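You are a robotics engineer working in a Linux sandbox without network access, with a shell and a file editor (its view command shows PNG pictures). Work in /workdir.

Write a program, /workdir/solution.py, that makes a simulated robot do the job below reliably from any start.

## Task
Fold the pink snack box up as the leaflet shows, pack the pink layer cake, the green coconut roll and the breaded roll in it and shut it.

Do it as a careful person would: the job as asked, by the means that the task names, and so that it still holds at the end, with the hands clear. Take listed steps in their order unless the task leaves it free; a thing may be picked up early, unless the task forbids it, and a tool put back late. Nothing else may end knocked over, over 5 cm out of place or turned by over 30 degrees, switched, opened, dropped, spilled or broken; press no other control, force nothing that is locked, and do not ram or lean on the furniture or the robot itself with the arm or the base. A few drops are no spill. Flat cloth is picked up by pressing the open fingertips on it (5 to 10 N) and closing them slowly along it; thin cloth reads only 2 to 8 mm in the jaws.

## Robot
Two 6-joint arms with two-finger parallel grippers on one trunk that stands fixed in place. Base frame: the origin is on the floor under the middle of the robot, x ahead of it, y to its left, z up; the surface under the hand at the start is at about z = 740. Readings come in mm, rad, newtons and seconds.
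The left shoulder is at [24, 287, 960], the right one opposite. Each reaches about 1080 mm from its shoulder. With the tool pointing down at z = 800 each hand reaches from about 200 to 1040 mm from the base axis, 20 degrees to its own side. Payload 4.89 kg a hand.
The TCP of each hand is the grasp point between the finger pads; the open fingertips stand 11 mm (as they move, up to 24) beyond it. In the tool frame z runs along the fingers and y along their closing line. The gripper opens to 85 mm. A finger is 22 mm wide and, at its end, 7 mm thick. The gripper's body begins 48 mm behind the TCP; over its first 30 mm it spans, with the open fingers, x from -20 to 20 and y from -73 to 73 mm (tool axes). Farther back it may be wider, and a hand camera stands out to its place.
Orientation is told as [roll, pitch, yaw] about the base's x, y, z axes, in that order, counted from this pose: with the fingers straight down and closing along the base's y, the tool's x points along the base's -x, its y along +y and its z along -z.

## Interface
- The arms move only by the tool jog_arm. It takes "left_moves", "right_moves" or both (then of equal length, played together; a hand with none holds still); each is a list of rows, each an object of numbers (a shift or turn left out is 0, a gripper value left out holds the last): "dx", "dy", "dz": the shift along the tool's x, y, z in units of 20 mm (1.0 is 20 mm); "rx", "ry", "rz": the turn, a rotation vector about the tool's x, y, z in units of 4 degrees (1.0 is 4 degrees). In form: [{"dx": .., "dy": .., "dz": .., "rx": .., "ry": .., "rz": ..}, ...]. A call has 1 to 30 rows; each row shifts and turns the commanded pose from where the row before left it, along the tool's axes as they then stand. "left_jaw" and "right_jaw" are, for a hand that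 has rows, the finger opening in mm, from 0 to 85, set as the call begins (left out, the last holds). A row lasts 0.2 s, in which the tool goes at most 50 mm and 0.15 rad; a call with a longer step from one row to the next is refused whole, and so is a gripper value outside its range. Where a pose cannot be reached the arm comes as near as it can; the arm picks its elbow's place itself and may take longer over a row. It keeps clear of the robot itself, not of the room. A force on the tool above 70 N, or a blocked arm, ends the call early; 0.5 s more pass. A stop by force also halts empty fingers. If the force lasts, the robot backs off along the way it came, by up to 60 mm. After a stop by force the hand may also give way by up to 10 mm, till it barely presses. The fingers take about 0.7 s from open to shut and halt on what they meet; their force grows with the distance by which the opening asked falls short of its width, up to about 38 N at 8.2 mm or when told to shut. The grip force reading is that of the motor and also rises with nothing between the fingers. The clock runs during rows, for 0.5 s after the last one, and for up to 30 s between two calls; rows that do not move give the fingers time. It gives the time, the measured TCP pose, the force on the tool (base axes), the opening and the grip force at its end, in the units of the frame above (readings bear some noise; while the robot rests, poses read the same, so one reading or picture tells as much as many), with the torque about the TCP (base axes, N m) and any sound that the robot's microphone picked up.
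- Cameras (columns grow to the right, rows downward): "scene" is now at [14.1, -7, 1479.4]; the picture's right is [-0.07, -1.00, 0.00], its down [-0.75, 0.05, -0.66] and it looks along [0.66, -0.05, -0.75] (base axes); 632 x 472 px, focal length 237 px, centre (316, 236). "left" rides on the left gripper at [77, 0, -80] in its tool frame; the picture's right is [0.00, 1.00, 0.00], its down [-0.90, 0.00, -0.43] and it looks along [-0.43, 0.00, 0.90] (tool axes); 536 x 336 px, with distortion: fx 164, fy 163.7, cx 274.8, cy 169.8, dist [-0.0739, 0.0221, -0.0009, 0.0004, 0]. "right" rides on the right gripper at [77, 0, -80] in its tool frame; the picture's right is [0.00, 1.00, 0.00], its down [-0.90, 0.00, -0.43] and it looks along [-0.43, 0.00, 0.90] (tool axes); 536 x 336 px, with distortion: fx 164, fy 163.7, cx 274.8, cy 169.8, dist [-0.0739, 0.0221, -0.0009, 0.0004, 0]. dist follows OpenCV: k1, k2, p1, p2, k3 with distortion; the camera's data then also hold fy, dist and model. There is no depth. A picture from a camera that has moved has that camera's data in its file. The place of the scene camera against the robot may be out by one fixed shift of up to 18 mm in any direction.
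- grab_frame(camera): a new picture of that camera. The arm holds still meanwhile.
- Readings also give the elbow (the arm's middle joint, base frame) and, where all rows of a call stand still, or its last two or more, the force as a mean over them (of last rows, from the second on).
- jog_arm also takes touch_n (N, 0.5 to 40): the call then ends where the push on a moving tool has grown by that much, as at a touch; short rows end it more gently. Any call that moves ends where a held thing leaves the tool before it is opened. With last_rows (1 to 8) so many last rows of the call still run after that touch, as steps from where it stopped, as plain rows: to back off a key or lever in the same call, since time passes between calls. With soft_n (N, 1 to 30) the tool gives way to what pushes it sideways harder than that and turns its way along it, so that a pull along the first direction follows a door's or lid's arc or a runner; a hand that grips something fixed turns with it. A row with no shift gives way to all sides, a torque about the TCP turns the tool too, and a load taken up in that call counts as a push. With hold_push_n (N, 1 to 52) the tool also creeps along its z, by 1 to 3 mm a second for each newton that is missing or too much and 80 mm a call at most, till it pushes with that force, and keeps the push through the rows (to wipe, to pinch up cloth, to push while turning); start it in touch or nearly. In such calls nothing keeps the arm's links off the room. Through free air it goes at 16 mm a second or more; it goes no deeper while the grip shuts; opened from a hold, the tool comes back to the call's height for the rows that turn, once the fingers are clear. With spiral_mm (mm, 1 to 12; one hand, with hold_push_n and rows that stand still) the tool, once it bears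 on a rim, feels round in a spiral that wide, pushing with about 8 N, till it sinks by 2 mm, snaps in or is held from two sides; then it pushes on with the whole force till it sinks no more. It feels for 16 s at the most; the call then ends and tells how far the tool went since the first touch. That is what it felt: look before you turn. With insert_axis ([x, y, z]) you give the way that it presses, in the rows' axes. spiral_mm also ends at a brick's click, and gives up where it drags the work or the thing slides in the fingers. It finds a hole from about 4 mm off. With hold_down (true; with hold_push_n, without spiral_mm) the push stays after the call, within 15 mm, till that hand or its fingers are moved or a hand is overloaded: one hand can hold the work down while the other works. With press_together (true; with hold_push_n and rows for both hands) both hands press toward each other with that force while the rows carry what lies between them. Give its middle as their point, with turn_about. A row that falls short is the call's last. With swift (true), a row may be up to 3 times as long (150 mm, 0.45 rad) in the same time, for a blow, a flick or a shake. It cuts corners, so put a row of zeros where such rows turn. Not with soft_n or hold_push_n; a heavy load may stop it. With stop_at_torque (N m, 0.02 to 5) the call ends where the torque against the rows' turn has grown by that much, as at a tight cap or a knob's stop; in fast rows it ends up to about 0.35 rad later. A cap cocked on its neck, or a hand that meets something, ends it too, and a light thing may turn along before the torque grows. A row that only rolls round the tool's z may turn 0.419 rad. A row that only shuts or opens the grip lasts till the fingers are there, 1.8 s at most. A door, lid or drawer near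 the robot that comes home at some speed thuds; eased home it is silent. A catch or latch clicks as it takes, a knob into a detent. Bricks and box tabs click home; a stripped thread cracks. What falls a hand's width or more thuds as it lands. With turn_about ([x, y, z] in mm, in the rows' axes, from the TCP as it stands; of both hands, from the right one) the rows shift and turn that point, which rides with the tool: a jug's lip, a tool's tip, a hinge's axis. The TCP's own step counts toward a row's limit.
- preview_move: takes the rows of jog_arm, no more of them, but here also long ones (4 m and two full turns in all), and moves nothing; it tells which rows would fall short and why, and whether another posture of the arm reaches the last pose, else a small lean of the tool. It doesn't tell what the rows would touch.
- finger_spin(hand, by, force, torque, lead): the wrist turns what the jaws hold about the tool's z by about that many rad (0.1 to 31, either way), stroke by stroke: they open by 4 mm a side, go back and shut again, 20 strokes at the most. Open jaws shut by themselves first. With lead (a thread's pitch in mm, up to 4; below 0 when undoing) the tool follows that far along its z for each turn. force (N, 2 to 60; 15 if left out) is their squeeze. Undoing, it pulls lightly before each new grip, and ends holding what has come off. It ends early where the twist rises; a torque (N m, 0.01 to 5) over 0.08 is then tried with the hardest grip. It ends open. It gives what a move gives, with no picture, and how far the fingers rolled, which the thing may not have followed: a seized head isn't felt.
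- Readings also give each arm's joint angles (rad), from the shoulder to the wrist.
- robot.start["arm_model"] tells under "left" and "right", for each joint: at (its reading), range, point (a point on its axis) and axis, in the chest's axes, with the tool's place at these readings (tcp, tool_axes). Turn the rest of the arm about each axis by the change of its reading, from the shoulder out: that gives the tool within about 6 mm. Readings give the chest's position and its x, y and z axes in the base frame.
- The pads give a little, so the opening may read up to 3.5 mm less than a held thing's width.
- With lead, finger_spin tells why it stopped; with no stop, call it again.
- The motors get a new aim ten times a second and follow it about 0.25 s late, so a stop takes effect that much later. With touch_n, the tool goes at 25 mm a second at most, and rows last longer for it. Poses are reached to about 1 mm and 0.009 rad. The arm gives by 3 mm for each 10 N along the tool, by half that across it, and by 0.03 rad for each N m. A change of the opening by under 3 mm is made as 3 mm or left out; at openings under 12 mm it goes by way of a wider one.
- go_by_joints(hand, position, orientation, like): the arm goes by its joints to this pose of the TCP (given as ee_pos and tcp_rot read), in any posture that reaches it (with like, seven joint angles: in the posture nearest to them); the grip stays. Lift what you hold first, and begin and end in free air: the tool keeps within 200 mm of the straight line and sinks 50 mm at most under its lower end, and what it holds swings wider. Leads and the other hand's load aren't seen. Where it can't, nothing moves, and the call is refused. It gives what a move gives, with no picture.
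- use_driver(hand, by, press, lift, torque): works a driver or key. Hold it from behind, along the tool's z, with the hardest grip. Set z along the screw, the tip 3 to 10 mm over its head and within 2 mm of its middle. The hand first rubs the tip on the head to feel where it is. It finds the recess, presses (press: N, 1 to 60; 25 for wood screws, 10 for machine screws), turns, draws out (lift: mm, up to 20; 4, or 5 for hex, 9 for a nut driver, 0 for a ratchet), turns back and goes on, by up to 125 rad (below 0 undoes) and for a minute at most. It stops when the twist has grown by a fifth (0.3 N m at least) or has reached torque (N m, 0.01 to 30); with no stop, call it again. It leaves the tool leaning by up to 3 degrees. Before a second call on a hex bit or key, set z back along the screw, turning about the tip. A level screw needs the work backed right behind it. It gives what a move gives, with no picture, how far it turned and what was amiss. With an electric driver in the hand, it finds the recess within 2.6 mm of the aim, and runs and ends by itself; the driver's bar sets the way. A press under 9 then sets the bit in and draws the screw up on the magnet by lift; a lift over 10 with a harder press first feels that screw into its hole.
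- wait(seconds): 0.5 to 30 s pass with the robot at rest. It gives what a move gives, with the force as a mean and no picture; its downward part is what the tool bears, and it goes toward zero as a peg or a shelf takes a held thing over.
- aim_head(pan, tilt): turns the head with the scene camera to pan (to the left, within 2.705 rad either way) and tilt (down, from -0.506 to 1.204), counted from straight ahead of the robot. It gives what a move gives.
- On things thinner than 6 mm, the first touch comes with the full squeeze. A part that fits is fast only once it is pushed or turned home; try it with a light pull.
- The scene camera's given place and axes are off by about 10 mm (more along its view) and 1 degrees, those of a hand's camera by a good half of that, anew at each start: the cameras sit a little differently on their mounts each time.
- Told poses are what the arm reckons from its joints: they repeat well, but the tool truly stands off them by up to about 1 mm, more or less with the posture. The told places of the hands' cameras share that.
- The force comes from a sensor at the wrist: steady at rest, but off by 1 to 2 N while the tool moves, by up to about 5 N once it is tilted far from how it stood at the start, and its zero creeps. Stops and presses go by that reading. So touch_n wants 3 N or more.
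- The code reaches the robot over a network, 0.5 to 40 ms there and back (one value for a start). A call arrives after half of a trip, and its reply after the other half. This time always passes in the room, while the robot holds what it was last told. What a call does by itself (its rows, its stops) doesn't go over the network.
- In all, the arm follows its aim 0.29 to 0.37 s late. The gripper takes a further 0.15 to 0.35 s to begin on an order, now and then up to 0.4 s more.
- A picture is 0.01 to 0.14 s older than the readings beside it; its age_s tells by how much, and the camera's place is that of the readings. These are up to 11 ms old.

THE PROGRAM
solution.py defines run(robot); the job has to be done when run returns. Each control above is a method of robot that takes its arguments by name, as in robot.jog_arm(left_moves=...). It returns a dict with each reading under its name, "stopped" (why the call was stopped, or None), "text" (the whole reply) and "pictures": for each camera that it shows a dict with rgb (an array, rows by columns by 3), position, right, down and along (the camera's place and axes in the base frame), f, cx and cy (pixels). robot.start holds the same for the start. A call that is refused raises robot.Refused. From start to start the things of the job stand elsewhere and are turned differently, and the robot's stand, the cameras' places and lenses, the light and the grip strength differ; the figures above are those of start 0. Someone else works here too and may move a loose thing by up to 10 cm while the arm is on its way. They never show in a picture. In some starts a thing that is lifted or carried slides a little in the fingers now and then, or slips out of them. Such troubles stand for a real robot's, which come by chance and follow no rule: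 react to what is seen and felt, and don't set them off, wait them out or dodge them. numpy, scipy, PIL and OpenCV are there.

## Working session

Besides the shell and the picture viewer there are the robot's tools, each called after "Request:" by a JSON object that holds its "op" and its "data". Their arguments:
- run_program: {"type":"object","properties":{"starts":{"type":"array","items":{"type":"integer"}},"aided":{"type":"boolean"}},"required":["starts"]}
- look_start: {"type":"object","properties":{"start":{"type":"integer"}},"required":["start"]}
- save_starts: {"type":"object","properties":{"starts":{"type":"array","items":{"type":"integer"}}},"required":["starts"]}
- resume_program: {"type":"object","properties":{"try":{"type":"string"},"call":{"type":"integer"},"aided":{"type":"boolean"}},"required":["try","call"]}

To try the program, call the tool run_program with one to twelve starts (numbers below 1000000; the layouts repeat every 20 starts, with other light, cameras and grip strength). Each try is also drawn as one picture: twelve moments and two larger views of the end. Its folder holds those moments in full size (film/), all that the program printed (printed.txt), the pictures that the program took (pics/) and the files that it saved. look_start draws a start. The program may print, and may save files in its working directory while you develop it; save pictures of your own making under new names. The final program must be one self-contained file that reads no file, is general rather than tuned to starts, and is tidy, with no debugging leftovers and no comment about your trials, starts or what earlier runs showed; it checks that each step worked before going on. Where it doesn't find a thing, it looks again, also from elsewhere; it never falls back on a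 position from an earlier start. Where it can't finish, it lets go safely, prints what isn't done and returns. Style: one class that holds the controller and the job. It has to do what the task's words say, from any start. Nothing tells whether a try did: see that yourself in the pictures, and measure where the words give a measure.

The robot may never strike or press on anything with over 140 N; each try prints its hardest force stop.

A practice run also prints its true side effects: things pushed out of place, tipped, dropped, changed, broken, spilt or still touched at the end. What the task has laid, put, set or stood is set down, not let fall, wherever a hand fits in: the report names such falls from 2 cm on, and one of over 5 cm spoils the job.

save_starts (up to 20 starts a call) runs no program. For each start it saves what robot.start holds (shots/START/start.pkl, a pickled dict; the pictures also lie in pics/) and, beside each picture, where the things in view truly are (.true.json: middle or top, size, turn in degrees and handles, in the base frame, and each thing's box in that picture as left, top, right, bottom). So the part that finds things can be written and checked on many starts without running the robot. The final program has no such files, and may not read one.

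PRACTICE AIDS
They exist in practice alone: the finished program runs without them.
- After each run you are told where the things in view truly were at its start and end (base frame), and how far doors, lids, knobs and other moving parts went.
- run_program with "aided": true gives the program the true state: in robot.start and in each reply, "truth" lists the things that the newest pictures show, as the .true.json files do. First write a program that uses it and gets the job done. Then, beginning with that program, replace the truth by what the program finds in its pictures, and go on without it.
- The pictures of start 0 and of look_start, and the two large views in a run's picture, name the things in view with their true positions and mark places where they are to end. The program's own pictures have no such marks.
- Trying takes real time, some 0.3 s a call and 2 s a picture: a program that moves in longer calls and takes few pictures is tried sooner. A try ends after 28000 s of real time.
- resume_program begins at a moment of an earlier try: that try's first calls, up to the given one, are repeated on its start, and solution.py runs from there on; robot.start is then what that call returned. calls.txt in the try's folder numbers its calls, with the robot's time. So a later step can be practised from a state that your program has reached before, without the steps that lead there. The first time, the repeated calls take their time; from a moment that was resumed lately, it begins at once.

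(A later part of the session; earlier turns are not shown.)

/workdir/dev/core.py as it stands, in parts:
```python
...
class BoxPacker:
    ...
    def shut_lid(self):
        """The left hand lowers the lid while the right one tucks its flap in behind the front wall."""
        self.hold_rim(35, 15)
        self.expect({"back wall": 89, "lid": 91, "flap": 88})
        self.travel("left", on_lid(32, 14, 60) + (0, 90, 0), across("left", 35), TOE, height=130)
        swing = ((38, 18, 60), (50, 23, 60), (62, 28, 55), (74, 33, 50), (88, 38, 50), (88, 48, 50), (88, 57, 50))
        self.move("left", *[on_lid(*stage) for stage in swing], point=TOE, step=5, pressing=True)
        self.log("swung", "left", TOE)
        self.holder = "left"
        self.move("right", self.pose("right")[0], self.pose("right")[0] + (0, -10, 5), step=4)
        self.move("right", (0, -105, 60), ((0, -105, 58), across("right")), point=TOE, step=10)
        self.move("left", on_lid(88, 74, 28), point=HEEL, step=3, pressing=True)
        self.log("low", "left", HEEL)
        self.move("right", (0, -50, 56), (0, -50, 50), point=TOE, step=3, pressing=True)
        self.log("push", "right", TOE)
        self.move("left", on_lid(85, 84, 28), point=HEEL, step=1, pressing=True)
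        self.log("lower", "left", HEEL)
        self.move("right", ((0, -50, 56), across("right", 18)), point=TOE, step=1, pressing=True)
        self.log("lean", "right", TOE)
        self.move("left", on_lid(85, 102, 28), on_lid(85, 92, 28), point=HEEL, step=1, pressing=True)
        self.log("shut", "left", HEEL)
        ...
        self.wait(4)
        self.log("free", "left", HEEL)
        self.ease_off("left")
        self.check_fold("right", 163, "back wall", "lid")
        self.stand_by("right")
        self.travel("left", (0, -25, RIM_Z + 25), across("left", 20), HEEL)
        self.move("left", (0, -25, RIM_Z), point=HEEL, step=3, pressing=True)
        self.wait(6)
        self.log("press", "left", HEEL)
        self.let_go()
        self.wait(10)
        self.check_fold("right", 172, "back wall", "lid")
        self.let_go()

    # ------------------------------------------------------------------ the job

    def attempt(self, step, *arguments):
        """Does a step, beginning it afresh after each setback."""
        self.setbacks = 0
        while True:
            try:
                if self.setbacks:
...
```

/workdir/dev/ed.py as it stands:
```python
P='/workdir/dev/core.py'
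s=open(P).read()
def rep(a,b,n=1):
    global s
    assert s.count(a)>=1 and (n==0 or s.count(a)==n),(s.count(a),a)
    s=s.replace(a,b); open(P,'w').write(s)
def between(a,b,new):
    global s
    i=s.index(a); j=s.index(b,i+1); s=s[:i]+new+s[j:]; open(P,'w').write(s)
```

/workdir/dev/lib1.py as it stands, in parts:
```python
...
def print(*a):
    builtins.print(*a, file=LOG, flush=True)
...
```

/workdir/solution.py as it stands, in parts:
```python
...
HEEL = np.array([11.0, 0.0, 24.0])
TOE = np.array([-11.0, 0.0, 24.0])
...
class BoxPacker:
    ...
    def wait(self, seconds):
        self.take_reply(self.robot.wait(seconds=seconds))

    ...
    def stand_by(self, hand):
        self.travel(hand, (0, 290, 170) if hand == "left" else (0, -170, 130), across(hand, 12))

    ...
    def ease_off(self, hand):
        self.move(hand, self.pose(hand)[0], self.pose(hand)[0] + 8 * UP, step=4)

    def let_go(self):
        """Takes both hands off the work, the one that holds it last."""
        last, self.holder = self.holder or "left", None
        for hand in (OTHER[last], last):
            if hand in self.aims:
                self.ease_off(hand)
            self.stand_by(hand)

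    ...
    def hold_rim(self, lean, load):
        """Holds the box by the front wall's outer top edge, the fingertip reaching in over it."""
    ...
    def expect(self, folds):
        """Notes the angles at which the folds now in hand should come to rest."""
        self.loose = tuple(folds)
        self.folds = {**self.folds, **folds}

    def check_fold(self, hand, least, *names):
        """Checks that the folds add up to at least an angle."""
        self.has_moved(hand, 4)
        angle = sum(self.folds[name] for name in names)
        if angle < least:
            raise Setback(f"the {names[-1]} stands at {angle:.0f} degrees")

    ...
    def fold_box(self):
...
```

Request:
{"op": "run_program", "data": {"starts": [203,205,207,208,209,214,215,228]}}

```text
start 203: the program ran to its end; ended at 856 s after 443 calls; force stops 0; side effects: none; picture: runs/068_start203/film.png
truly, at the start (base frame, mm): pink snack box middle [628.0, 57.0, 741.0], turned 28.0 degrees; pink layer cake middle [580.0, -240.0, 754.0], turned -94.0 degrees; pink snack box inside top [627.0, 58.0, 743.0], turned 28.0 degrees; green coconut roll middle [655.0, -240.0, 755.0], turned -90.0 degrees; breaded roll middle [730.0, -239.0, 755.0], turned -86.0 degrees; pink snack box back wall middle [584.0, 137.0, 741.0], turned to -0.0 degrees (shut 90.0, open 0.0); pink snack box right side middle [726.0, 110.0, 741.0], turned to -0.0 degrees (shut 90.0, open 0.0); pink snack box front wall middle [671.0, -24.0, 741.0], turned to -0.0 degrees (shut 90.0, open 0.0); pink snack box right back ear middle [682.0, 190.0, 741.0], turned to 0.0 degrees (shut 90.0, open 0.0); pink snack box wall top middle [685.0, -49.0, 741.0], turned to -0.0 degrees (shut 90.0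, open 0.0); pink snack box left side middle [529.0, 4.0, 741.0], turned to -0.0 degrees (shut 90.0, open 0.0); pink snack box right front ear middle [770.0, 28.0, 741.0], turned to -0.0 degrees (shut 90.0, open 0.0); pink snack box left back ear middle [486.0, 84.0, 741.0], turned to 0.0 degrees (shut 90.0, open 0.0); pink snack box inner wall middle [698.0, -74.0, 741.0], turned to -0.0 degrees (shut 90.0, open 0.0); pink snack box lid middle [543.0, 214.0, 741.0], turned to -0.0 degrees (shut 90.0, open 0.0); pink snack box left front ear middle [573.0, -78.0, 741.0], turned to -0.0 degrees (shut 90.0, open 0.0)
truly, at the end (base frame, mm): pink snack box wall top middle [596.0, -33.0, 791.0], turned to 93.0 degrees (shut 90.0, open 0.0); pink snack box front wall middle [596.0, -36.0, 767.0], turned to 89.4 degrees (shut 90.0, open 0.0); pink snack box lid flap middle [595.0, -25.0, 772.0], turned to 87.5 degrees (shut 90.0, open 0.0); pink snack box inner wall middle [596.0, -29.0, 767.0], turned to 86.2 degrees (shut 90.0, open 0.0); steel cake dish middle [655.0, -240.0, 744.0], turned -90.0 degrees; pink snack box lid middle [593.0, 38.0, 792.0], turned to 92.1 degrees (shut 90.0, open 0.0); pink snack box left lid wing middle [513.0, 32.0, 773.0], turned to 93.0 degrees (shut 90.0, open 0.0); pink snack box right side middle [680.0, 33.0, 767.0], turned to 89.9 degrees (shut 90.0, open 0.0); pink snack box left side middle [507.0, 28.0, 767.0], turned to 89.8 degrees (shut 90.0, open 0.0); square bamboo tray middle [638.0, -480.0, 751.0], turned -90.0 degrees; leaflet middle [924.0, 40.0, 873.0], turned -90.0 degrees; carrier handle middle [880.0, -370.0, 748.0], turned -90.0 degrees
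truly, parts that move: pink snack box back wall turns from 90 (shut) to 0 (open) degrees: -0 at the start, -0 to 90.7 on the way, 87.1 at the end; pink snack box right side turns from 90 (shut) to 0 (open) degrees: -0 at the start, -0 to 147.5 on the way, 89.9 at the end; pink snack box front wall turns from 90 (shut) to 0 (open) degrees: -0 at the start, -0 to 90.6 on the way, 89.4 at the end; pink snack box right back ear turns from 90 (shut) to 0 (open) degrees: 0 at the start, -30.9 to 160.6 on the way, 90.6 at the end; pink snack box wall top turns from 90 (shut) to 0 (open) degrees: -0 at the start, -1.1 to 97.7 on the way, 93 at the end; pink snack box left side turns from 90 (shut) to 0 (open) degrees: -0 at the start, -0.1 to 149.7 on the way, 89.8 at the end; pink snack box right front ear turns from 90 (shut) to 0 (open) degrees: -0 at the start, -30.9 to 155.5 on the way, 89.6 at the end; pink snack box left back ear turns from 90 (shut) to 0 (open) degrees: 0 at the start, -40.7 to 162.2 on the way, 90.6 at the end
The box is folded, packed and shut.

start 205: the program ran to its end; ended at 904 s after 474 calls; force stops 0; side effects: none; picture: runs/068_start205/film.png
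truly, at the start (base frame, mm): pink snack box middle [655.0, 16.0, 741.0], turned 29.0 degrees; pink layer cake middle [562.0, -246.0, 754.0], turned -98.0 degrees; pink snack box inside top [654.0, 17.0, 743.0], turned 29.0 degrees; green coconut roll middle [637.0, -251.0, 755.0], turned -94.0 degrees; breaded roll middle [711.0, -256.0, 755.0], turned -90.0 degrees; pink snack box back wall middle [611.0, 96.0, 741.0], turned to -0.0 degrees (shut 90.0, open 0.0); pink snack box lid middle [569.0, 172.0, 741.0], turned to -0.0 degrees (shut 90.0, open 0.0); pink snack box left back ear middle [513.0, 42.0, 741.0], turned to 0.0 degrees (shut 90.0, open 0.0); pink snack box right back ear middle [709.0, 150.0, 741.0], turned to 0.0 degrees (shut 90.0, open 0.0); pink snack box left side middle [557.0, -38.0, 741.0], turned to -0.0 degrees (shut 90.0, open 0.0); pink snack box left lid wing middle [480.0, 126.0, 741.0], turned to 0.0 degrees (shut 90.0, open 0.0); pink snack box right side middle [753.0, 70.0, 741.0], turned to -0.0 degrees (shut 90.0, open 0.0); pink snack box right lid wing middle [656.0, 223.0, 741.0], turned to 0.0 degrees (shut 90.0, open 0.0); square bamboo tray middle [638.0, -480.0, 751.0], turned -90.0 degrees; pink snack box front wall middle [699.0, -65.0, 741.0], turned to -0.0 degrees (shut 90.0, open 0.0); pink snack box lid flap middle [530.0, 244.0, 741.0], turned to 0.0 degrees (shut 90.0, open 0.0)
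truly, at the end (base frame, mm): pink snack box wall top middle [598.0, -43.0, 791.0], turned to 92.9 degrees (shut 90.0, open 0.0); pink snack box front wall middle [598.0, -46.0, 767.0], turned to 89.4 degrees (shut 90.0, open 0.0); pink snack box lid flap middle [597.0, -35.0, 772.0], turned to 87.5 degrees (shut 90.0, open 0.0); pink snack box inner wall middle [598.0, -39.0, 767.0], turned to 86.2 degrees (shut 90.0, open 0.0); steel cake dish middle [637.0, -251.0, 744.0], turned -94.0 degrees; pink snack box lid middle [597.0, 28.0, 792.0], turned to 92.1 degrees (shut 90.0, open 0.0); pink snack box left side middle [510.0, 19.0, 767.0], turned to 89.9 degrees (shut 90.0, open 0.0); pink snack box right side middle [683.0, 22.0, 767.0], turned to 89.8 degrees (shut 90.0, open 0.0); square bamboo tray middle [638.0, -480.0, 751.0], turned -90.0 degrees; leaflet middle [924.0, 40.0, 873.0], turned -90.0 degrees; carrier handle middle [881.0, -370.0, 748.0], turned -90.0 degrees
truly, parts that move: pink snack box back wall turns from 90 (shut) to 0 (open) degrees: -0 at the start, -0.2 to 90.7 on the way, 87.4 at the end; pink snack box lid turns from 90 (shut) to 0 (open) degrees: -0 at the start, -0 to 92.1 on the way, 92.1 at the end; pink snack box left back ear turns from 90 (shut) to 0 (open) degrees: 0 at the start, -42.7 to 162.9 on the way, 89.4 at the end; pink snack box right back ear turns from 90 (shut) to 0 (open) degrees: 0 at the start, -27.9 to 161 on the way, 89.4 at the end; pink snack box left side turns from 90 (shut) to 0 (open) degrees: -0 at the start, -0.1 to 150.2 on the way, 89.9 at the end; pink snack box left lid wing turns from 90 (shut) to 0 (open) degrees: 0 at the start, 0 to 160.9 on the way, 94.3 at the end; pink snack box right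 side turns from 90 (shut) to 0 (open) degrees: -0 at the start, -0 to 146.7 on the way, 89.8 at the end; pink snack box right lid wing turns from 90 (shut) to 0 (open) degrees: 0 at the start, 0 to 159.4 on the way, 93.5 at the end
The box is folded, packed and shut.

start 207: the program ran to its end; ended at 883 s after 453 calls; force stops 0; side effects: none; picture: runs/068_start207/film.png
truly, at the start (base frame, mm): pink snack box middle [654.0, -95.0, 741.0], turned 0.0 degrees; pink layer cake middle [757.0, -322.0, 754.0], turned 90.0 degrees; pink snack box inside top [654.0, -93.0, 743.0], turned 0.0 degrees; green coconut roll middle [682.0, -327.0, 755.0], turned 94.0 degrees; breaded roll middle [607.0, -332.0, 755.0], turned 98.0 degrees; pink snack box back wall middle [654.0, -3.0, 741.0], turned to -0.0 degrees (shut 90.0, open 0.0); pink snack box lid middle [654.0, 83.0, 741.0], turned to -0.0 degrees (shut 90.0, open 0.0); pink snack box left back ear middle [542.0, -4.0, 741.0], turned to 0.0 degrees (shut 90.0, open 0.0); pink snack box left lid wing middle [553.0, 86.0, 741.0], turned to 0.0 degrees (shut 90.0, open 0.0); pink snack box right back ear middle [765.0, -4.0, 741.0], turned to 0.0 degrees (shut 90.0, open 0.0); pink snack box right lid wing middle [754.0, 86.0, 741.0], turned to 0.0 degrees (shut 90.0, open 0.0); pink snack box left side middle [542.0, -95.0, 741.0], turned to -0.0 degrees (shut 90.0, open 0.0); pink snack box lid flap middle [654.0, 165.0, 741.0], turned to 0.0 degrees (shut 90.0, open 0.0); pink snack box right side middle [766.0, -95.0, 741.0], turned to -0.0 degrees (shut 90.0, open 0.0); pink snack box front wall middle [654.0, -187.0, 741.0], turned to -0.0 degrees (shut 90.0, open 0.0);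 leaflet middle [924.0, -60.0, 873.0], turned -90.0 degrees
truly, at the end (base frame, mm): pink snack box wall top middle [592.0, -116.0, 791.0], turned to 93.3 degrees (shut 90.0, open 0.0); pink snack box front wall middle [592.0, -119.0, 767.0], turned to 89.4 degrees (shut 90.0, open 0.0); pink snack box lid flap middle [592.0, -108.0, 771.0], turned to 87.1 degrees (shut 90.0, open 0.0); pink snack box inner wall middle [592.0, -112.0, 766.0], turned to 85.9 degrees (shut 90.0, open 0.0); steel cake dish middle [682.0, -327.0, 744.0], turned 94.0 degrees; pink snack box lid middle [592.0, -45.0, 791.0], turned to 92.5 degrees (shut 90.0, open 0.0); pink snack box left side middle [506.0, -52.0, 767.0], turned to 89.9 degrees (shut 90.0, open 0.0); pink snack box right side middle [679.0, -53.0, 767.0], turned to 89.8 degrees (shut 90.0, open 0.0); leaflet middle [924.0, -60.0, 873.0], turned -90.0 degrees; square bamboo tray middle [638.0, -580.0, 751.0], turned -90.0 degrees; carrier handle middle [881.0, -470.0, 748.0], turned -90.0 degrees
truly, parts that move: pink snack box back wall turns from 90 (shut) to 0 (open) degrees: -0 at the start, -0 to 90.7 on the way, 87 at the end; pink snack box lid turns from 90 (shut) to 0 (open) degrees: -0 at the start, -0 to 92.5 on the way, 92.5 at the end; pink snack box left back ear turns from 90 (shut) to 0 (open) degrees: 0 at the start, -46.9 to 164.2 on the way, 90.2 at the end; pink snack box left lid wing turns from 90 (shut) to 0 (open) degrees: 0 at the start, 0 to 158.8 on the way, 93.1 at the end; pink snack box right back ear turns from 90 (shut) to 0 (open) degrees: 0 at the start, -29 to 162 on the way, 90 at the end; pink snack box right lid wing turns from 90 (shut) to 0 (open) degrees: 0 at the start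, 0 to 160.4 on the way, 94 at the end; pink snack box left side turns from 90 (shut) to 0 (open) degrees: -0 at the start, -0.1 to 151.3 on the way, 89.9 at the end; pink snack box lid flap turns from 90 (shut) to 0 (open) degrees: 0 at the start, 0 to 111.6 on the way, 87.1 at the end
The box is folded, packed and shut.

start 208: the program ran to its end; ended at 883 s after 456 calls; force stops 0; side effects: none; picture: runs/068_start208/film.png
truly, at the start (base frame, mm): pink snack box middle [638.0, -8.0, 741.0], turned 8.0 degrees; pink layer cake middle [591.0, -257.0, 754.0], turned -95.0 degrees; pink snack box inside top [637.0, -6.0, 743.0], turned 8.0 degrees; green coconut roll middle [666.0, -258.0, 755.0], turned -91.0 degrees; breaded roll middle [741.0, -260.0, 755.0], turned -87.0 degrees; pink snack box lid middle [614.0, 169.0, 741.0], turned to -0.0 degrees (shut 90.0, open 0.0); pink snack box lid flap middle [602.0, 250.0, 741.0], turned to 0.0 degrees (shut 90.0, open 0.0); pink snack box right lid wing middle [713.0, 185.0, 741.0], turned to 0.0 degrees (shut 90.0, open 0.0); pink snack box back wall middle [625.0, 83.0, 741.0], turned to -0.0 degrees (shut 90.0, open 0.0); pink snack box left lid wing middle [513.0, 158.0, 741.0], turned to 0.0 degrees (shut 90.0, open 0.0); pink snack box right back ear middle [736.0, 98.0, 741.0], turned to 0.0 degrees (shut 90.0, open 0.0); pink snack box left back ear middle [515.0, 67.0, 741.0], turned to 0.0 degrees (shut 90.0, open 0.0); steel cake dish middle [666.0, -258.0, 744.0], turned -91.0 degrees; square bamboo tray middle [638.0, -530.0, 751.0], turned -90.0 degrees; pink snack box right side middle [748.0, 7.0, 741.0], turned to -0.0 degrees (shut 90.0, open 0.0); pink snack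 box left side middle [527.0, -23.0, 741.0], turned to -0.0 degrees (shut 90.0, open 0.0)
truly, at the end (base frame, mm): pink snack box wall top middle [598.0, -52.0, 791.0], turned to 93.2 degrees (shut 90.0, open 0.0); pink snack box front wall middle [598.0, -56.0, 767.0], turned to 89.4 degrees (shut 90.0, open 0.0); pink snack box lid flap middle [598.0, -44.0, 771.0], turned to 87.4 degrees (shut 90.0, open 0.0); pink snack box inner wall middle [598.0, -49.0, 766.0], turned to 86.0 degrees (shut 90.0, open 0.0); steel cake dish middle [666.0, -258.0, 744.0], turned -91.0 degrees; pink snack box lid middle [597.0, 18.0, 792.0], turned to 92.3 degrees (shut 90.0, open 0.0); pink snack box left lid wing middle [516.0, 14.0, 773.0], turned to 94.6 degrees (shut 90.0, open 0.0); pink snack box left side middle [510.0, 9.0, 767.0], turned to 89.9 degrees (shut 90.0, open 0.0); pink snack box right side middle [683.0, 13.0, 767.0], turned to 89.9 degrees (shut 90.0, open 0.0); pink snack box back wall middle [595.0, 79.0, 767.0], turned to 87.6 degrees (shut 90.0, open 0.0); leaflet middle [924.0, -10.0, 873.0], turned -90.0 degrees; square bamboo tray middle [638.0, -530.0, 751.0], turned -90.0 degrees; carrier handle middle [880.0, -420.0, 748.0], turned -90.0 degrees
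truly, parts that move: pink snack box lid turns from 90 (shut) to 0 (open) degrees: -0 at the start, -0 to 92.3 on the way, 92.3 at the end; pink snack box lid flap turns from 90 (shut) to 0 (open) degrees: 0 at the start, 0 to 111.4 on the way, 87.4 at the end; pink snack box right lid wing turns from 90 (shut) to 0 (open) degrees: 0 at the start, 0 to 159.4 on the way, 93.9 at the end; pink snack box back wall turns from 90 (shut) to 0 (open) degrees: -0 at the start, -0.1 to 90.7 on the way, 87.6 at the end; pink snack box left lid wing turns from 90 (shut) to 0 (open) degrees: 0 at the start, -0.1 to 160.5 on the way, 94.6 at the end; pink snack box right back ear turns from 90 (shut) to 0 (open) degrees: 0 at the start, -31.7 to 164.2 on the way, 91.8 at the end; pink snack box left back ear turns from 90 (shut) to 0 (open) degrees: 0 at the start, -42.5 to 162.7 on the way, 91.8 at the end; pink snack box right side turns from 90 (shut) to 0 (open) degrees: -0 at the start, -0 to 147.7 on the way, 89.9 at the end
The box is folded, packed and shut.

start 209: the program ran to its end; ended at 877 s after 445 calls; force stops 0; side effects: none; picture: runs/068_start209/film.png
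truly, at the start (base frame, mm): pink snack box middle [652.0, 59.0, 741.0], turned 8.0 degrees; pink layer cake middle [561.0, -241.0, 754.0], turned -92.0 degrees; pink snack box inside top [652.0, 61.0, 743.0], turned 8.0 degrees; green coconut roll middle [636.0, -238.0, 755.0], turned -88.0 degrees; breaded roll middle [711.0, -236.0, 755.0], turned -84.0 degrees; pink snack box left back ear middle [528.0, 133.0, 741.0], turned to 0.0 degrees (shut 90.0, open 0.0); pink snack box left lid wing middle [526.0, 224.0, 741.0], turned to 0.0 degrees (shut 90.0, open 0.0); pink snack box left side middle [542.0, 43.0, 741.0], turned to -0.0 degrees (shut 90.0, open 0.0); pink snack box back wall middle [639.0, 150.0, 741.0], turned to -0.0 degrees (shut 90.0, open 0.0); square bamboo tray middle [638.0, -480.0, 751.0], turned -90.0 degrees; pink snack box lid middle [626.0, 235.0, 741.0], turned to -0.0 degrees (shut 90.0, open 0.0); steel cake dish middle [636.0, -238.0, 744.0], turned -88.0 degrees; pink snack box left front ear middle [555.0, -49.0, 741.0], turned to -0.0 degrees (shut 90.0, open 0.0); pink snack box lid flap middle [614.0, 316.0, 741.0], turned to 0.0 degrees (shut 90.0, open 0.0); pink snack box right back ear middle [749.0, 165.0, 741.0], turned to 0.0 degrees (shut 90.0, open 0.0); pink snack box front wall middle [665.0, -32.0, 741.0], turned to -0.0 degrees (shut 90.0, open 0.0)
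truly, at the end (base frame, mm): pink snack box wall top middle [602.0, -29.0, 791.0], turned to 93.7 degrees (shut 90.0, open 0.0); pink snack box front wall middle [602.0, -33.0, 767.0], turned to 89.4 degrees (shut 90.0, open 0.0); pink snack box lid flap middle [602.0, -21.0, 771.0], turned to 87.3 degrees (shut 90.0, open 0.0); pink snack box inner wall middle [602.0, -26.0, 766.0], turned to 85.5 degrees (shut 90.0, open 0.0); steel cake dish middle [636.0, -238.0, 744.0], turned -88.0 degrees; pink snack box lid middle [600.0, 41.0, 792.0], turned to 92.3 degrees (shut 90.0, open 0.0); pink snack box left side middle [513.0, 31.0, 767.0], turned to 89.8 degrees (shut 90.0, open 0.0); pink snack box right side middle [686.0, 37.0, 767.0], turned to 90.0 degrees (shut 90.0, open 0.0); leaflet middle [924.0, 40.0, 873.0], turned -90.0 degrees; square bamboo tray middle [638.0, -480.0, 751.0], turned -90.0 degrees; carrier handle middle [881.0, -370.0, 748.0], turned -90.0 degrees
truly, parts that move: pink snack box left back ear turns from 90 (shut) to 0 (open) degrees: 0 at the start, -35.6 to 162.7 on the way, 89.4 at the end; pink snack box left lid wing turns from 90 (shut) to 0 (open) degrees: 0 at the start, 0 to 159.4 on the way, 93.5 at the end; pink snack box left side turns from 90 (shut) to 0 (open) degrees: -0 at the start, -0 to 148.5 on the way, 89.8 at the end; pink snack box back wall turns from 90 (shut) to 0 (open) degrees: -0 at the start, -0.6 to 90.7 on the way, 87.2 at the end; pink snack box lid turns from 90 (shut) to 0 (open) degrees: -0 at the start, -0 to 92.3 on the way, 92.3 at the end; pink snack box left front ear turns from 90 (shut) to 0 (open) degrees: -0 at the start, -35.6 to 153.5 on the way, 89.6 at the end; pink snack box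 lid flap turns from 90 (shut) to 0 (open) degrees: 0 at the start, 0 to 112.2 on the way, 87.3 at the end; pink snack box right back ear turns from 90 (shut) to 0 (open) degrees: 0 at the start, -27.9 to 162 on the way, 89.4 at the end
The box is folded, packed and shut.

start 214: the program ran to its end; ended at 882 s after 449 calls; force stops 0; side effects: none; picture: runs/068_start214/film.png
truly, at the start (base frame, mm): pink snack box middle [707.0, -29.0, 741.0], turned -7.0 degrees; pink layer cake middle [616.0, -296.0, 754.0], turned -104.0 degrees; pink snack box inside top [708.0, -28.0, 743.0], turned -7.0 degrees; green coconut roll middle [690.0, -309.0, 755.0], turned -100.0 degrees; breaded roll middle [764.0, -322.0, 755.0], turned -96.0 degrees; pink snack box left back ear middle [608.0, 75.0, 741.0], turned to 0.0 degrees (shut 90.0, open 0.0); pink snack box left side middle [597.0, -16.0, 741.0], turned to -0.0 degrees (shut 90.0, open 0.0); pink snack box left lid wing middle [629.0, 163.0, 741.0], turned to 0.0 degrees (shut 90.0, open 0.0); pink snack box back wall middle [718.0, 62.0, 741.0], turned to -0.0 degrees (shut 90.0, open 0.0); steel cake dish middle [690.0, -309.0, 744.0], turned -100.0 degrees; pink snack box lid middle [729.0, 148.0, 741.0], turned to -0.0 degrees (shut 90.0, open 0.0); pink snack box left front ear middle [586.0, -108.0, 741.0], turned to -0.0 degrees (shut 90.0, open 0.0); square bamboo tray middle [688.0, -580.0, 751.0], turned -90.0 degrees; pink snack box lid flap middle [738.0, 229.0, 741.0], turned to 0.0 degrees (shut 90.0, open 0.0); pink snack box front wall middle [697.0, -120.0, 741.0], turned to -0.0 degrees (shut 90.0, open 0.0); pink snack box right back ear middle [829.0, 48.0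, 741.0], turned to 0.0 degrees (shut 90.0, open 0.0)
truly, at the end (base frame, mm): pink snack box middle [654.0, -34.0, 741.0], turned 1.0 degrees; pink snack box wall top middle [656.0, -98.0, 791.0], turned to 93.6 degrees (shut 90.0, open 0.0); pink snack box front wall middle [656.0, -101.0, 767.0], turned to 89.4 degrees (shut 90.0, open 0.0); pink snack box lid flap middle [655.0, -90.0, 771.0], turned to 87.3 degrees (shut 90.0, open 0.0); pink snack box inner wall middle [655.0, -94.0, 766.0], turned to 85.6 degrees (shut 90.0, open 0.0); steel cake dish middle [690.0, -309.0, 744.0], turned -100.0 degrees; pink snack box lid middle [654.0, -27.0, 792.0], turned to 92.3 degrees (shut 90.0, open 0.0); pink snack box left side middle [568.0, -36.0, 767.0], turned to 89.8 degrees (shut 90.0, open 0.0); pink snack box right side middle [741.0, -33.0, 767.0], turned to 89.9 degrees (shut 90.0, open 0.0); leaflet middle [974.0, -60.0, 873.0], turned -90.0 degrees; square bamboo tray middle [688.0, -580.0, 751.0], turned -90.0 degrees; carrier handle middle [931.0, -470.0, 748.0], turned -90.0 degrees
truly, parts that move: pink snack box left back ear turns from 90 (shut) to 0 (open) degrees: 0 at the start, -35.1 to 163.3 on the way, 89.4 at the end; pink snack box left side turns from 90 (shut) to 0 (open) degrees: -0 at the start, -0 to 148.4 on the way, 89.8 at the end; pink snack box left lid wing turns from 90 (shut) to 0 (open) degrees: 0 at the start, 0 to 159.2 on the way, 93.3 at the end; pink snack box back wall turns from 90 (shut) to 0 (open) degrees: -0 at the start, -0.1 to 90.7 on the way, 87 at the end; pink snack box lid turns from 90 (shut) to 0 (open) degrees: -0 at the start, -0 to 92.3 on the way, 92.3 at the end; pink snack box left front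 ear turns from 90 (shut) to 0 (open) degrees: -0 at the start, -35.2 to 153.7 on the way, 89.6 at the end; pink snack box lid flap turns from 90 (shut) to 0 (open) degrees: 0 at the start, 0 to 110.5 on the way, 87.3 at the end; pink snack box front wall turns from 90 (shut) to 0 (open) degrees: -0 at the start, -0 to 90.6 on the way, 89.4 at the end
The box is folded, packed and shut.

start 215: the program ran to its end; ended at 889 s after 449 calls; force stops 0; side effects: none; picture: runs/068_start215/film.png
truly, at the start (base frame, mm): pink snack box middle [673.0, -37.0, 741.0], turned -5.0 degrees; pink layer cake middle [617.0, -308.0, 754.0], turned -93.0 degrees; pink snack box inside top [673.0, -35.0, 743.0], turned -5.0 degrees; green coconut roll middle [692.0, -307.0, 755.0], turned -89.0 degrees; breaded roll middle [767.0, -305.0, 755.0], turned -85.0 degrees; pink snack box left lid wing middle [589.0, 152.0, 741.0], turned to 0.0 degrees (shut 90.0, open 0.0); pink snack box left back ear middle [570.0, 64.0, 741.0], turned to 0.0 degrees (shut 90.0, open 0.0); pink snack box lid middle [689.0, 141.0, 741.0], turned to -0.0 degrees (shut 90.0, open 0.0); pink snack box back wall middle [681.0, 55.0, 741.0], turned to -0.0 degrees (shut 90.0, open 0.0); pink snack box lid flap middle [696.0, 222.0, 741.0], turned to 0.0 degrees (shut 90.0, open 0.0); pink snack box left side middle [562.0, -27.0, 741.0], turned to -0.0 degrees (shut 90.0, open 0.0); pink snack box right lid wing middle [789.0, 135.0, 741.0], turned to 0.0 degrees (shut 90.0, open 0.0); pink snack box right back ear middle [792.0, 44.0, 741.0], turned to 0.0 degrees (shut 90.0, open 0.0); pink snack box right side middle [784.0, -47.0, 741.0], turned to -0.0 degrees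 (shut 90.0, open 0.0); pink snack box left front ear middle [554.0, -119.0, 741.0], turned to -0.0 degrees (shut 90.0, open 0.0); pink snack box front wall middle [665.0, -128.0, 741.0], turned to -0.0 degrees (shut 90.0, open 0.0)
truly, at the end (base frame, mm): pink snack box wall top middle [647.0, -96.0, 791.0], turned to 93.0 degrees (shut 90.0, open 0.0); pink snack box front wall middle [647.0, -99.0, 767.0], turned to 89.4 degrees (shut 90.0, open 0.0); pink snack box inner wall middle [647.0, -92.0, 767.0], turned to 86.2 degrees (shut 90.0, open 0.0); pink snack box lid flap middle [647.0, -87.0, 770.0], turned to 86.6 degrees (shut 90.0, open 0.0); steel cake dish middle [692.0, -307.0, 744.0], turned -89.0 degrees; pink snack box lid middle [646.0, -25.0, 791.0], turned to 93.1 degrees (shut 90.0, open 0.0); pink snack box left side middle [560.0, -33.0, 767.0], turned to 90.0 degrees (shut 90.0, open 0.0); pink snack box right side middle [733.0, -31.0, 767.0], turned to 90.0 degrees (shut 90.0, open 0.0); leaflet middle [969.0, -51.0, 873.0], turned -91.0 degrees; square bamboo tray middle [688.0, -580.0, 751.0], turned -90.0 degrees; carrier handle middle [931.0, -470.0, 748.0], turned -90.0 degrees
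truly, parts that move: pink snack box left lid wing turns from 90 (shut) to 0 (open) degrees: 0 at the start, -0.1 to 160.4 on the way, 94.2 at the end; pink snack box left back ear turns from 90 (shut) to 0 (open) degrees: 0 at the start, -46.5 to 162.6 on the way, 89.4 at the end; pink snack box lid turns from 90 (shut) to 0 (open) degrees: -0 at the start, -0 to 93.1 on the way, 93.1 at the end; pink snack box back wall turns from 90 (shut) to 0 (open) degrees: -0 at the start, -0 to 90.7 on the way, 87.3 at the end; pink snack box lid flap turns from 90 (shut) to 0 (open) degrees: 0 at the start, 0 to 113 on the way, 86.6 at the end; pink snack box left side turns from 90 (shut) to 0 (open) degrees: -0 at the start, -0.1 to 151.2 on the way, 90 at the end; pink snack box right lid wing turns from 90 (shut) to 0 (open) degrees: 0 at the start, 0 to 160.6 on the way, 94.3 at the end; pink snack box right back ear turns from 90 (shut) to 0 (open) degrees: 0 at the start, -27.9 to 163.9 on the way, 89.4 at the end
The box is folded, packed and shut.

start 228: the program ran to its end; ended at 861 s after 451 calls; force stops 0; side effects: none; picture: runs/068_start228/film.png
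truly, at the start (base frame, mm): pink snack box middle [638.0, -8.0, 741.0], turned 8.0 degrees; pink layer cake middle [591.0, -257.0, 754.0], turned -95.0 degrees; pink snack box inside top [637.0, -6.0, 743.0], turned 8.0 degrees; green coconut roll middle [667.0, -258.0, 755.0], turned -91.0 degrees; breaded roll middle [741.0, -260.0, 755.0], turned -87.0 degrees; steel cake dish middle [666.0, -258.0, 744.0], turned -91.0 degrees; pink snack box lid middle [613.0, 169.0, 741.0], turned to -0.0 degrees (shut 90.0, open 0.0); pink snack box back wall middle [625.0, 83.0, 741.0], turned to -0.0 degrees (shut 90.0, open 0.0); pink snack box left lid wing middle [513.0, 158.0, 741.0], turned to 0.0 degrees (shut 90.0, open 0.0); pink snack box lid flap middle [602.0, 250.0, 741.0], turned to 0.0 degrees (shut 90.0, open 0.0); pink snack box right lid wing middle [713.0, 186.0, 741.0], turned to 0.0 degrees (shut 90.0, open 0.0); pink snack box left back ear middle [515.0, 68.0, 741.0], turned to 0.0 degrees (shut 90.0, open 0.0); square bamboo tray middle [638.0, -530.0, 751.0], turned -90.0 degrees; pink snack box right back ear middle [736.0, 98.0, 741.0], turned to 0.0 degrees (shut 90.0, open 0.0); pink snack box inner wall middle [658.0, -154.0, 741.0], turned to -0.0 degrees (shut 90.0, open 0.0); pink snack box left side middle [527.0, -23.0, 741.0], turned to -0.0 degrees (shut 90.0, open 0.0)
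truly, at the end (base frame, mm): pink snack box wall top middle [600.0, -48.0, 791.0], turned to 93.9 degrees (shut 90.0, open 0.0); pink snack box front wall middle [600.0, -51.0, 767.0], turned to 89.4 degrees (shut 90.0, open 0.0); pink snack box lid flap middle [600.0, -40.0, 772.0], turned to 87.5 degrees (shut 90.0, open 0.0); pink snack box inner wall middle [600.0, -44.0, 766.0], turned to 85.3 degrees (shut 90.0, open 0.0); steel cake dish middle [666.0, -258.0, 744.0], turned -91.0 degrees; pink snack box lid middle [598.0, 23.0, 792.0], turned to 92.1 degrees (shut 90.0, open 0.0); pink snack box left side middle [512.0, 14.0, 767.0], turned to 89.9 degrees (shut 90.0, open 0.0); pink snack box right side middle [685.0, 17.0, 767.0], turned to 89.9 degrees (shut 90.0, open 0.0); pink snack box back wall middle [597.0, 83.0, 767.0], turned to 87.4 degrees (shut 90.0, open 0.0); leaflet middle [924.0, -10.0, 873.0], turned -90.0 degrees; square bamboo tray middle [638.0, -530.0, 751.0], turned -90.0 degrees; carrier handle middle [881.0, -420.0, 748.0], turned -90.0 degrees
truly, parts that move: pink snack box lid turns from 90 (shut) to 0 (open) degrees: -0 at the start, -0 to 92.1 on the way, 92.1 at the end; pink snack box back wall turns from 90 (shut) to 0 (open) degrees: -0 at the start, -0 to 90.7 on the way, 87.4 at the end; pink snack box left lid wing turns from 90 (shut) to 0 (open) degrees: 0 at the start, 0 to 159.1 on the way, 93.4 at the end; pink snack box lid flap turns from 90 (shut) to 0 (open) degrees: 0 at the start, 0 to 110.5 on the way, 87.5 at the end; pink snack box right lid wing turns from 90 (shut) to 0 (open) degrees: 0 at the start, 0 to 160.1 on the way, 94 at the end; pink snack box left back ear turns from 90 (shut) to 0 (open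) degrees: 0 at the start, -35.8 to 162.7 on the way, 89.4 at the end; pink snack box right back ear turns from 90 (shut) to 0 (open) degrees: 0 at the start, -33.3 to 161.8 on the way, 89.4 at the end; pink snack box inner wall turns from 90 (shut) to 0 (open) degrees: -0 at the start, -0.6 to 109.4 on the way, 85.3 at the end
The box is folded, packed and shut.
```

```bash
cd /workdir; ls runs/068_start205/pics | tail -14 | tr '\n' ' '; cat > dev/ends.py <<'E'
import sys,glob,cv2,numpy as np
ims=[]
for d in sorted(sum([glob.glob(f'/workdir/runs/{r}_*') for r in sys.argv[1:]],[])):
    p=sorted(glob.glob(d+'/pics/*_right.png'))
    a,b=[cv2.imread(f) for f in (p[-4],p[-1])]
    im=np.hstack([a[60:270,150:400],b[100:310,150:400]]); im=np.clip(im*1.25,0,255).astype(np.uint8)
    cv2.putText(im,d.split('start')[-1],(4,16),0,0.55,(0,255,255),1,cv2.LINE_AA); ims.append(im)
while len(ims)%3: ims.append(ims[0]*0)
cv2.imwrite('/workdir/v/a.png',np.vstack([np.hstack(ims[i:i+3]) for i in range(0,len(ims),3)]))
E
python3 dev/ends.py 068
```

```text
468_right.json 468_right.png 475_right.json 475_right.png 477_right.json 477_right.png 482_right.json 482_right.png 491_left.json 491_left.png 509_right.json 509_right.png 524_right.json 524_right.png 
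```

View /workdir/v/a.png

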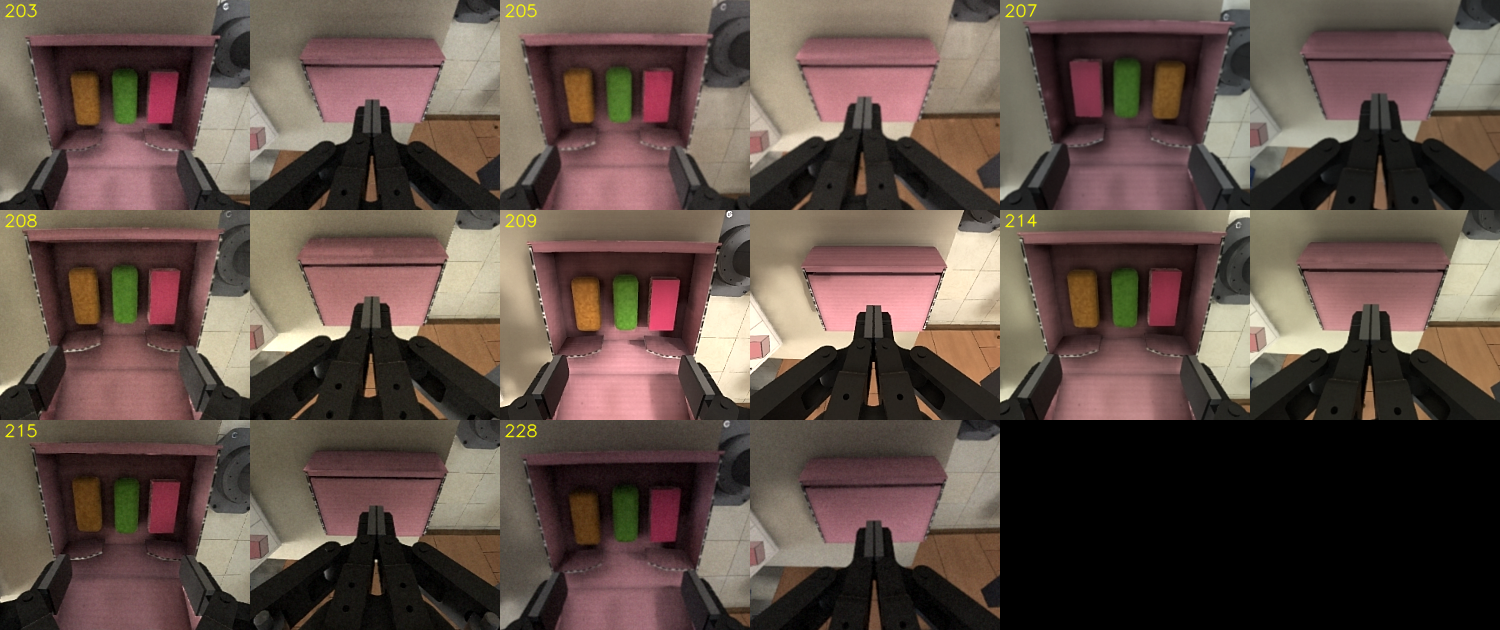

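```bash
cd /workdir; python3 - <<'E'
import ast,re,collections
s=open('solution.py').read(); t=ast.parse(s)
words=collections.Counter(re.findall(r'[A-Za-z_]\w*',s))
names={n.name for n in ast.walk(t) if isinstance(n,(ast.FunctionDef,ast.ClassDef))}|{n.id for n in ast.walk(t) if isinstance(n,ast.Name) and isinstance(n.ctx,ast.Store)}|{n.attr for n in ast.walk(t) if isinstance(n,ast.Attribute) and isinstance(n.ctx,ast.Store)}
print('unused',[n for n in names if words[n]<2])
for f in ast.walk(t):
    if isinstance(f,ast.FunctionDef):
        st={n.id for n in ast.walk(f) if isinstance(n,ast.Name) and isinstance(n.ctx,ast.Store)}|{a.arg for a in f.args.args}
        ld={n.id for n in ast.walk(f) if isinstance(n,ast.Name) and isinstance(n.ctx,ast.Load)}
        if st-ld-{'_','self'}: print(f.name,st-ld)
E
grep -n "#" solution.py | grep -v -- "-----" | cut -c1-150; grep -c print solution.py; md5sum solution.py; sed -n '/def shut_lid/,$p' solution.py
```

```text
unused ['__init__']
17:ATTEMPTS = 5  # at each step
21:# The card: its thickness, the places of its creases and the lengths of its panels.
28:# Colours, as they look once a camera is balanced on the card.
31:Snack = namedtuple("Snack", "name length width hue rise")  # its hue shows this far above its middle
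37:SNACK_Z, GRIP_Z, CARRY_Z = 14.5, 8.0, 70.0  # heights of a lying snack's middle and of the fingertips
39:# The hands. Points of the shut fingertips in the tool frame: the middle, the corner on the
40:# camera's side (heel) and the corner opposite (toe).
44:FINGER = 14.0  # the room that a finger takes up beside a snack
46:ARM_STIFFNESS = 2.4  # N/mm
240:    chosen = chosen[np.unique(found[chosen] // 3, axis=0, return_index=True)[1]]  # thinned where they crowd
287:        self.aims = {}  # commanded poses of the hands that press on something
291:        self.spot = np.zeros(3)  # x, y and turn of the box in the base frame
294:        self.loose = ()  # the folds that are being worked on
295:        self.snack_places = {}  # where the snacks were last seen, in the base frame
460:        merits[0] += 100  # what was expected stands unless something else is clearly better
572:            shift[0] += np.clip(shift[0], -6, 6)  # the play in the notches
651:        for level in (-3, 1.6, -3, 2):  # every other go stays above the table, whose edge may be in the way
3
626bf3349bda989ad39c785859b59051  solution.py
    def shut_lid(self):
        """The left hand lowers the lid while the right one tucks its flap in behind the front wall."""
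        self.hold_rim(35, 15)
        self.expect({"back wall": 89, "lid": 91, "flap": 88})
        self.travel("left", on_lid(32, 14, 60) + (0, 90, 0), across("left", 35), TOE, height=130)
        swing = ((38, 18, 60), (50, 23, 60), (62, 28, 55), (74, 33, 50), (88, 38, 50), (88, 48, 50), (88, 57, 50))
        self.move("left", *[on_lid(*stage) for stage in swing], point=TOE, step=5, pressing=True)
        self.holder = "left"
        self.move("right", self.pose("right")[0], self.pose("right")[0] + (0, -10, 5), step=4)
        self.move("right", (0, -105, 60), ((0, -105, 58), across("right")), point=TOE, step=10)
        self.move("left", on_lid(88, 74, 28), point=HEEL, step=3, pressing=True)
        self.move("right", (0, -50, 56), (0, -50, 50), point=TOE, step=3, pressing=True)
        self.move("left", on_lid(85, 84, 28), point=HEEL, step=1, pressing=True)
        self.move("right", ((0, -50, 56), across("right", 18)), point=TOE, step=1, pressing=True)
        self.move("left", on_lid(85, 102, 28), on_lid(85, 92, 28), point=HEEL, step=1, pressing=True)
        self.move("right", (0, -50, 62), (0, -80, 62), point=TOE, step=3)
        self.wait(4)
        self.ease_off("left")
        self.check_fold("right", 163, "back wall", "lid")
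        self.stand_by("right")
        self.travel("left", (0, -25, RIM_Z + 25), across("left", 20), HEEL)
        self.move("left", (0, -25, RIM_Z), point=HEEL, step=3, pressing=True)
        self.wait(6)
        self.let_go()
        self.wait(10)
        self.check_fold("right", 172, "back wall", "lid")
        self.let_go()

    # ------------------------------------------------------------------ the job

    def attempt(self, step, *arguments):
        """Does a step, beginning it afresh after each setback."""
        self.setbacks = 0
        while True:
            try:
                if self.setbacks:
                    self.let_go()
                return step(*arguments)
            except Setback:
                self.setbacks += 1
                if self.setbacks == ATTEMPTS:
                    raise

    def fold_box(self):
        self.attempt(self.survey)
        for side in ("far", "near"):
            self.attempt(self.fold_side, side)
        for side in ("near", "far"):
            self.attempt(self.fold_front_ear, side)
        for step in (self.lift_front_wall, self.roll_front_wall, self.lock_front_wall):
            self.attempt(step)
        for step in (self.fold_back_ear, self.fold_wing):
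            for side in ("near", "far"):
                self.attempt(step, side)
        for step in (self.fold_flap, self.lift_lid, self.raise_back_wall):
            self.attempt(step)

    def pack_snacks(self):
        row = sorted(SNACKS, key=lambda snack: self.snack_places[snack][0])
        for snack in SNACKS:
            self.attempt(self.pack, snack, 48.0 * (row.index(snack) - 1))
        self.attempt(self.check_packed, *SNACKS)

    def shut_box(self):
        self.attempt(self.shut_lid)

    def run(self):
        stages = {"folding the box": self.fold_box, "packing it": self.pack_snacks, "shutting it": self.shut_box}
        for done, stage in enumerate(stages.values()):
            try:
                stage()
            except Setback as setback:
                print(f"Not done: {', '.join(list(stages)[done:])} ({setback}).")
                try:
                    self.let_go()
                except Setback as stop:
                    print(f"The hands could not be cleared ({stop}).")
                return
        print("The box is folded, packed and shut.")


def run(robot):
    BoxPacker(robot).run()
```

```bash
cd /workdir/dev; python3 - <<'E'
from ed import *
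rep('''    def shut_lid(self):
        """The left hand lowers the lid while the right one tucks its flap in behind the front wall."""
        self.hold_rim(35, 15)
        self.expect({"back wall": 89, "lid": 91, "flap": 88})
''','''    def swing_lid_over(self):
        """Pushes the lid from behind till the back wall stands and the flap hangs over the front wall."""
        self.hold_rim(35, 15)
''')
rep('''        self.log("swung", "left", TOE)
        self.holder = "left"
''','''        self.log("swung", "left", TOE)
        self.holder = "left"

    def tuck_flap(self):
        """The left hand lowers the lid while the right one steers its flap in behind the front wall."""
''')
rep('''        self.ease_off("left")
        self.check_fold("right", 163, "back wall", "lid")
        self.stand_by("right")
''','''        self.ease_off("left")

    def press_lid_home(self):
        self.stand_by("right")
''')
rep('''        self.log("press", "left", HEEL)
        self.let_go()
        self.wait(10)
''','''        self.log("press", "left", HEEL)
        self.let_go()

    def shut_lid(self):
        """Shuts the lid, and checks after a while that it has not sprung open."""
        self.expect({"back wall": 89, "lid": 91, "flap": 88}) if False else None
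        self.swing_lid_over()
        self.expect({"back wall": 89, "lid": 91, "flap": 88})
        self.tuck_flap()
        self.check_fold("right", 163, "back wall", "lid")
        self.press_lid_home()
        self.wait(10)
''')
rep('''        self.expect({"back wall": 89, "lid": 91, "flap": 88}) if False else None
        self.swing_lid_over()
        self.expect({"back wall": 89, "lid": 91, "flap": 88})
''','''        self.hold_rim(35, 15)
        self.expect({"back wall": 89, "lid": 91, "flap": 88})
        self.swing_lid_over()
''')
rep('''flap hangs over the front wall."""
        self.hold_rim(35, 15)
''','''flap hangs over the front wall."""
''')
rep('''    def fold_box(self):
''','''    def fold_box(self):
        """Makes the leaflet's folds; the lid's wings and flap are creased while the table still backs them."""
''')
E
./final; cd ..; diff runs/068_start203/solution.py solution.py
```

```text
1042 solution.py
948,951c948,949
<     def shut_lid(self):
<         """The left hand lowers the lid while the right one tucks its flap in behind the front wall."""
<         self.hold_rim(35, 15)
<         self.expect({"back wall": 89, "lid": 91, "flap": 88})
---
>     def swing_lid_over(self):
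>         """Pushes the lid from behind till the back wall stands and the flap hangs over the front wall."""
955a954,956
> 
>     def tuck_flap(self):
>         """The left hand lowers the lid while the right one steers its flap in behind the front wall."""
966c967,968
<         self.check_fold("right", 163, "back wall", "lid")
---
> 
>     def press_lid_home(self):
971a974,982
> 
>     def shut_lid(self):
>         """Shuts the lid, and checks after a while that it has not sprung open."""
>         self.hold_rim(35, 15)
>         self.expect({"back wall": 89, "lid": 91, "flap": 88})
>         self.swing_lid_over()
>         self.tuck_flap()
>         self.check_fold("right", 163, "back wall", "lid")
>         self.press_lid_home()
991a1003
>         """Makes the leaflet's folds; the lid's wings and flap are creased while the table still backs them."""
```

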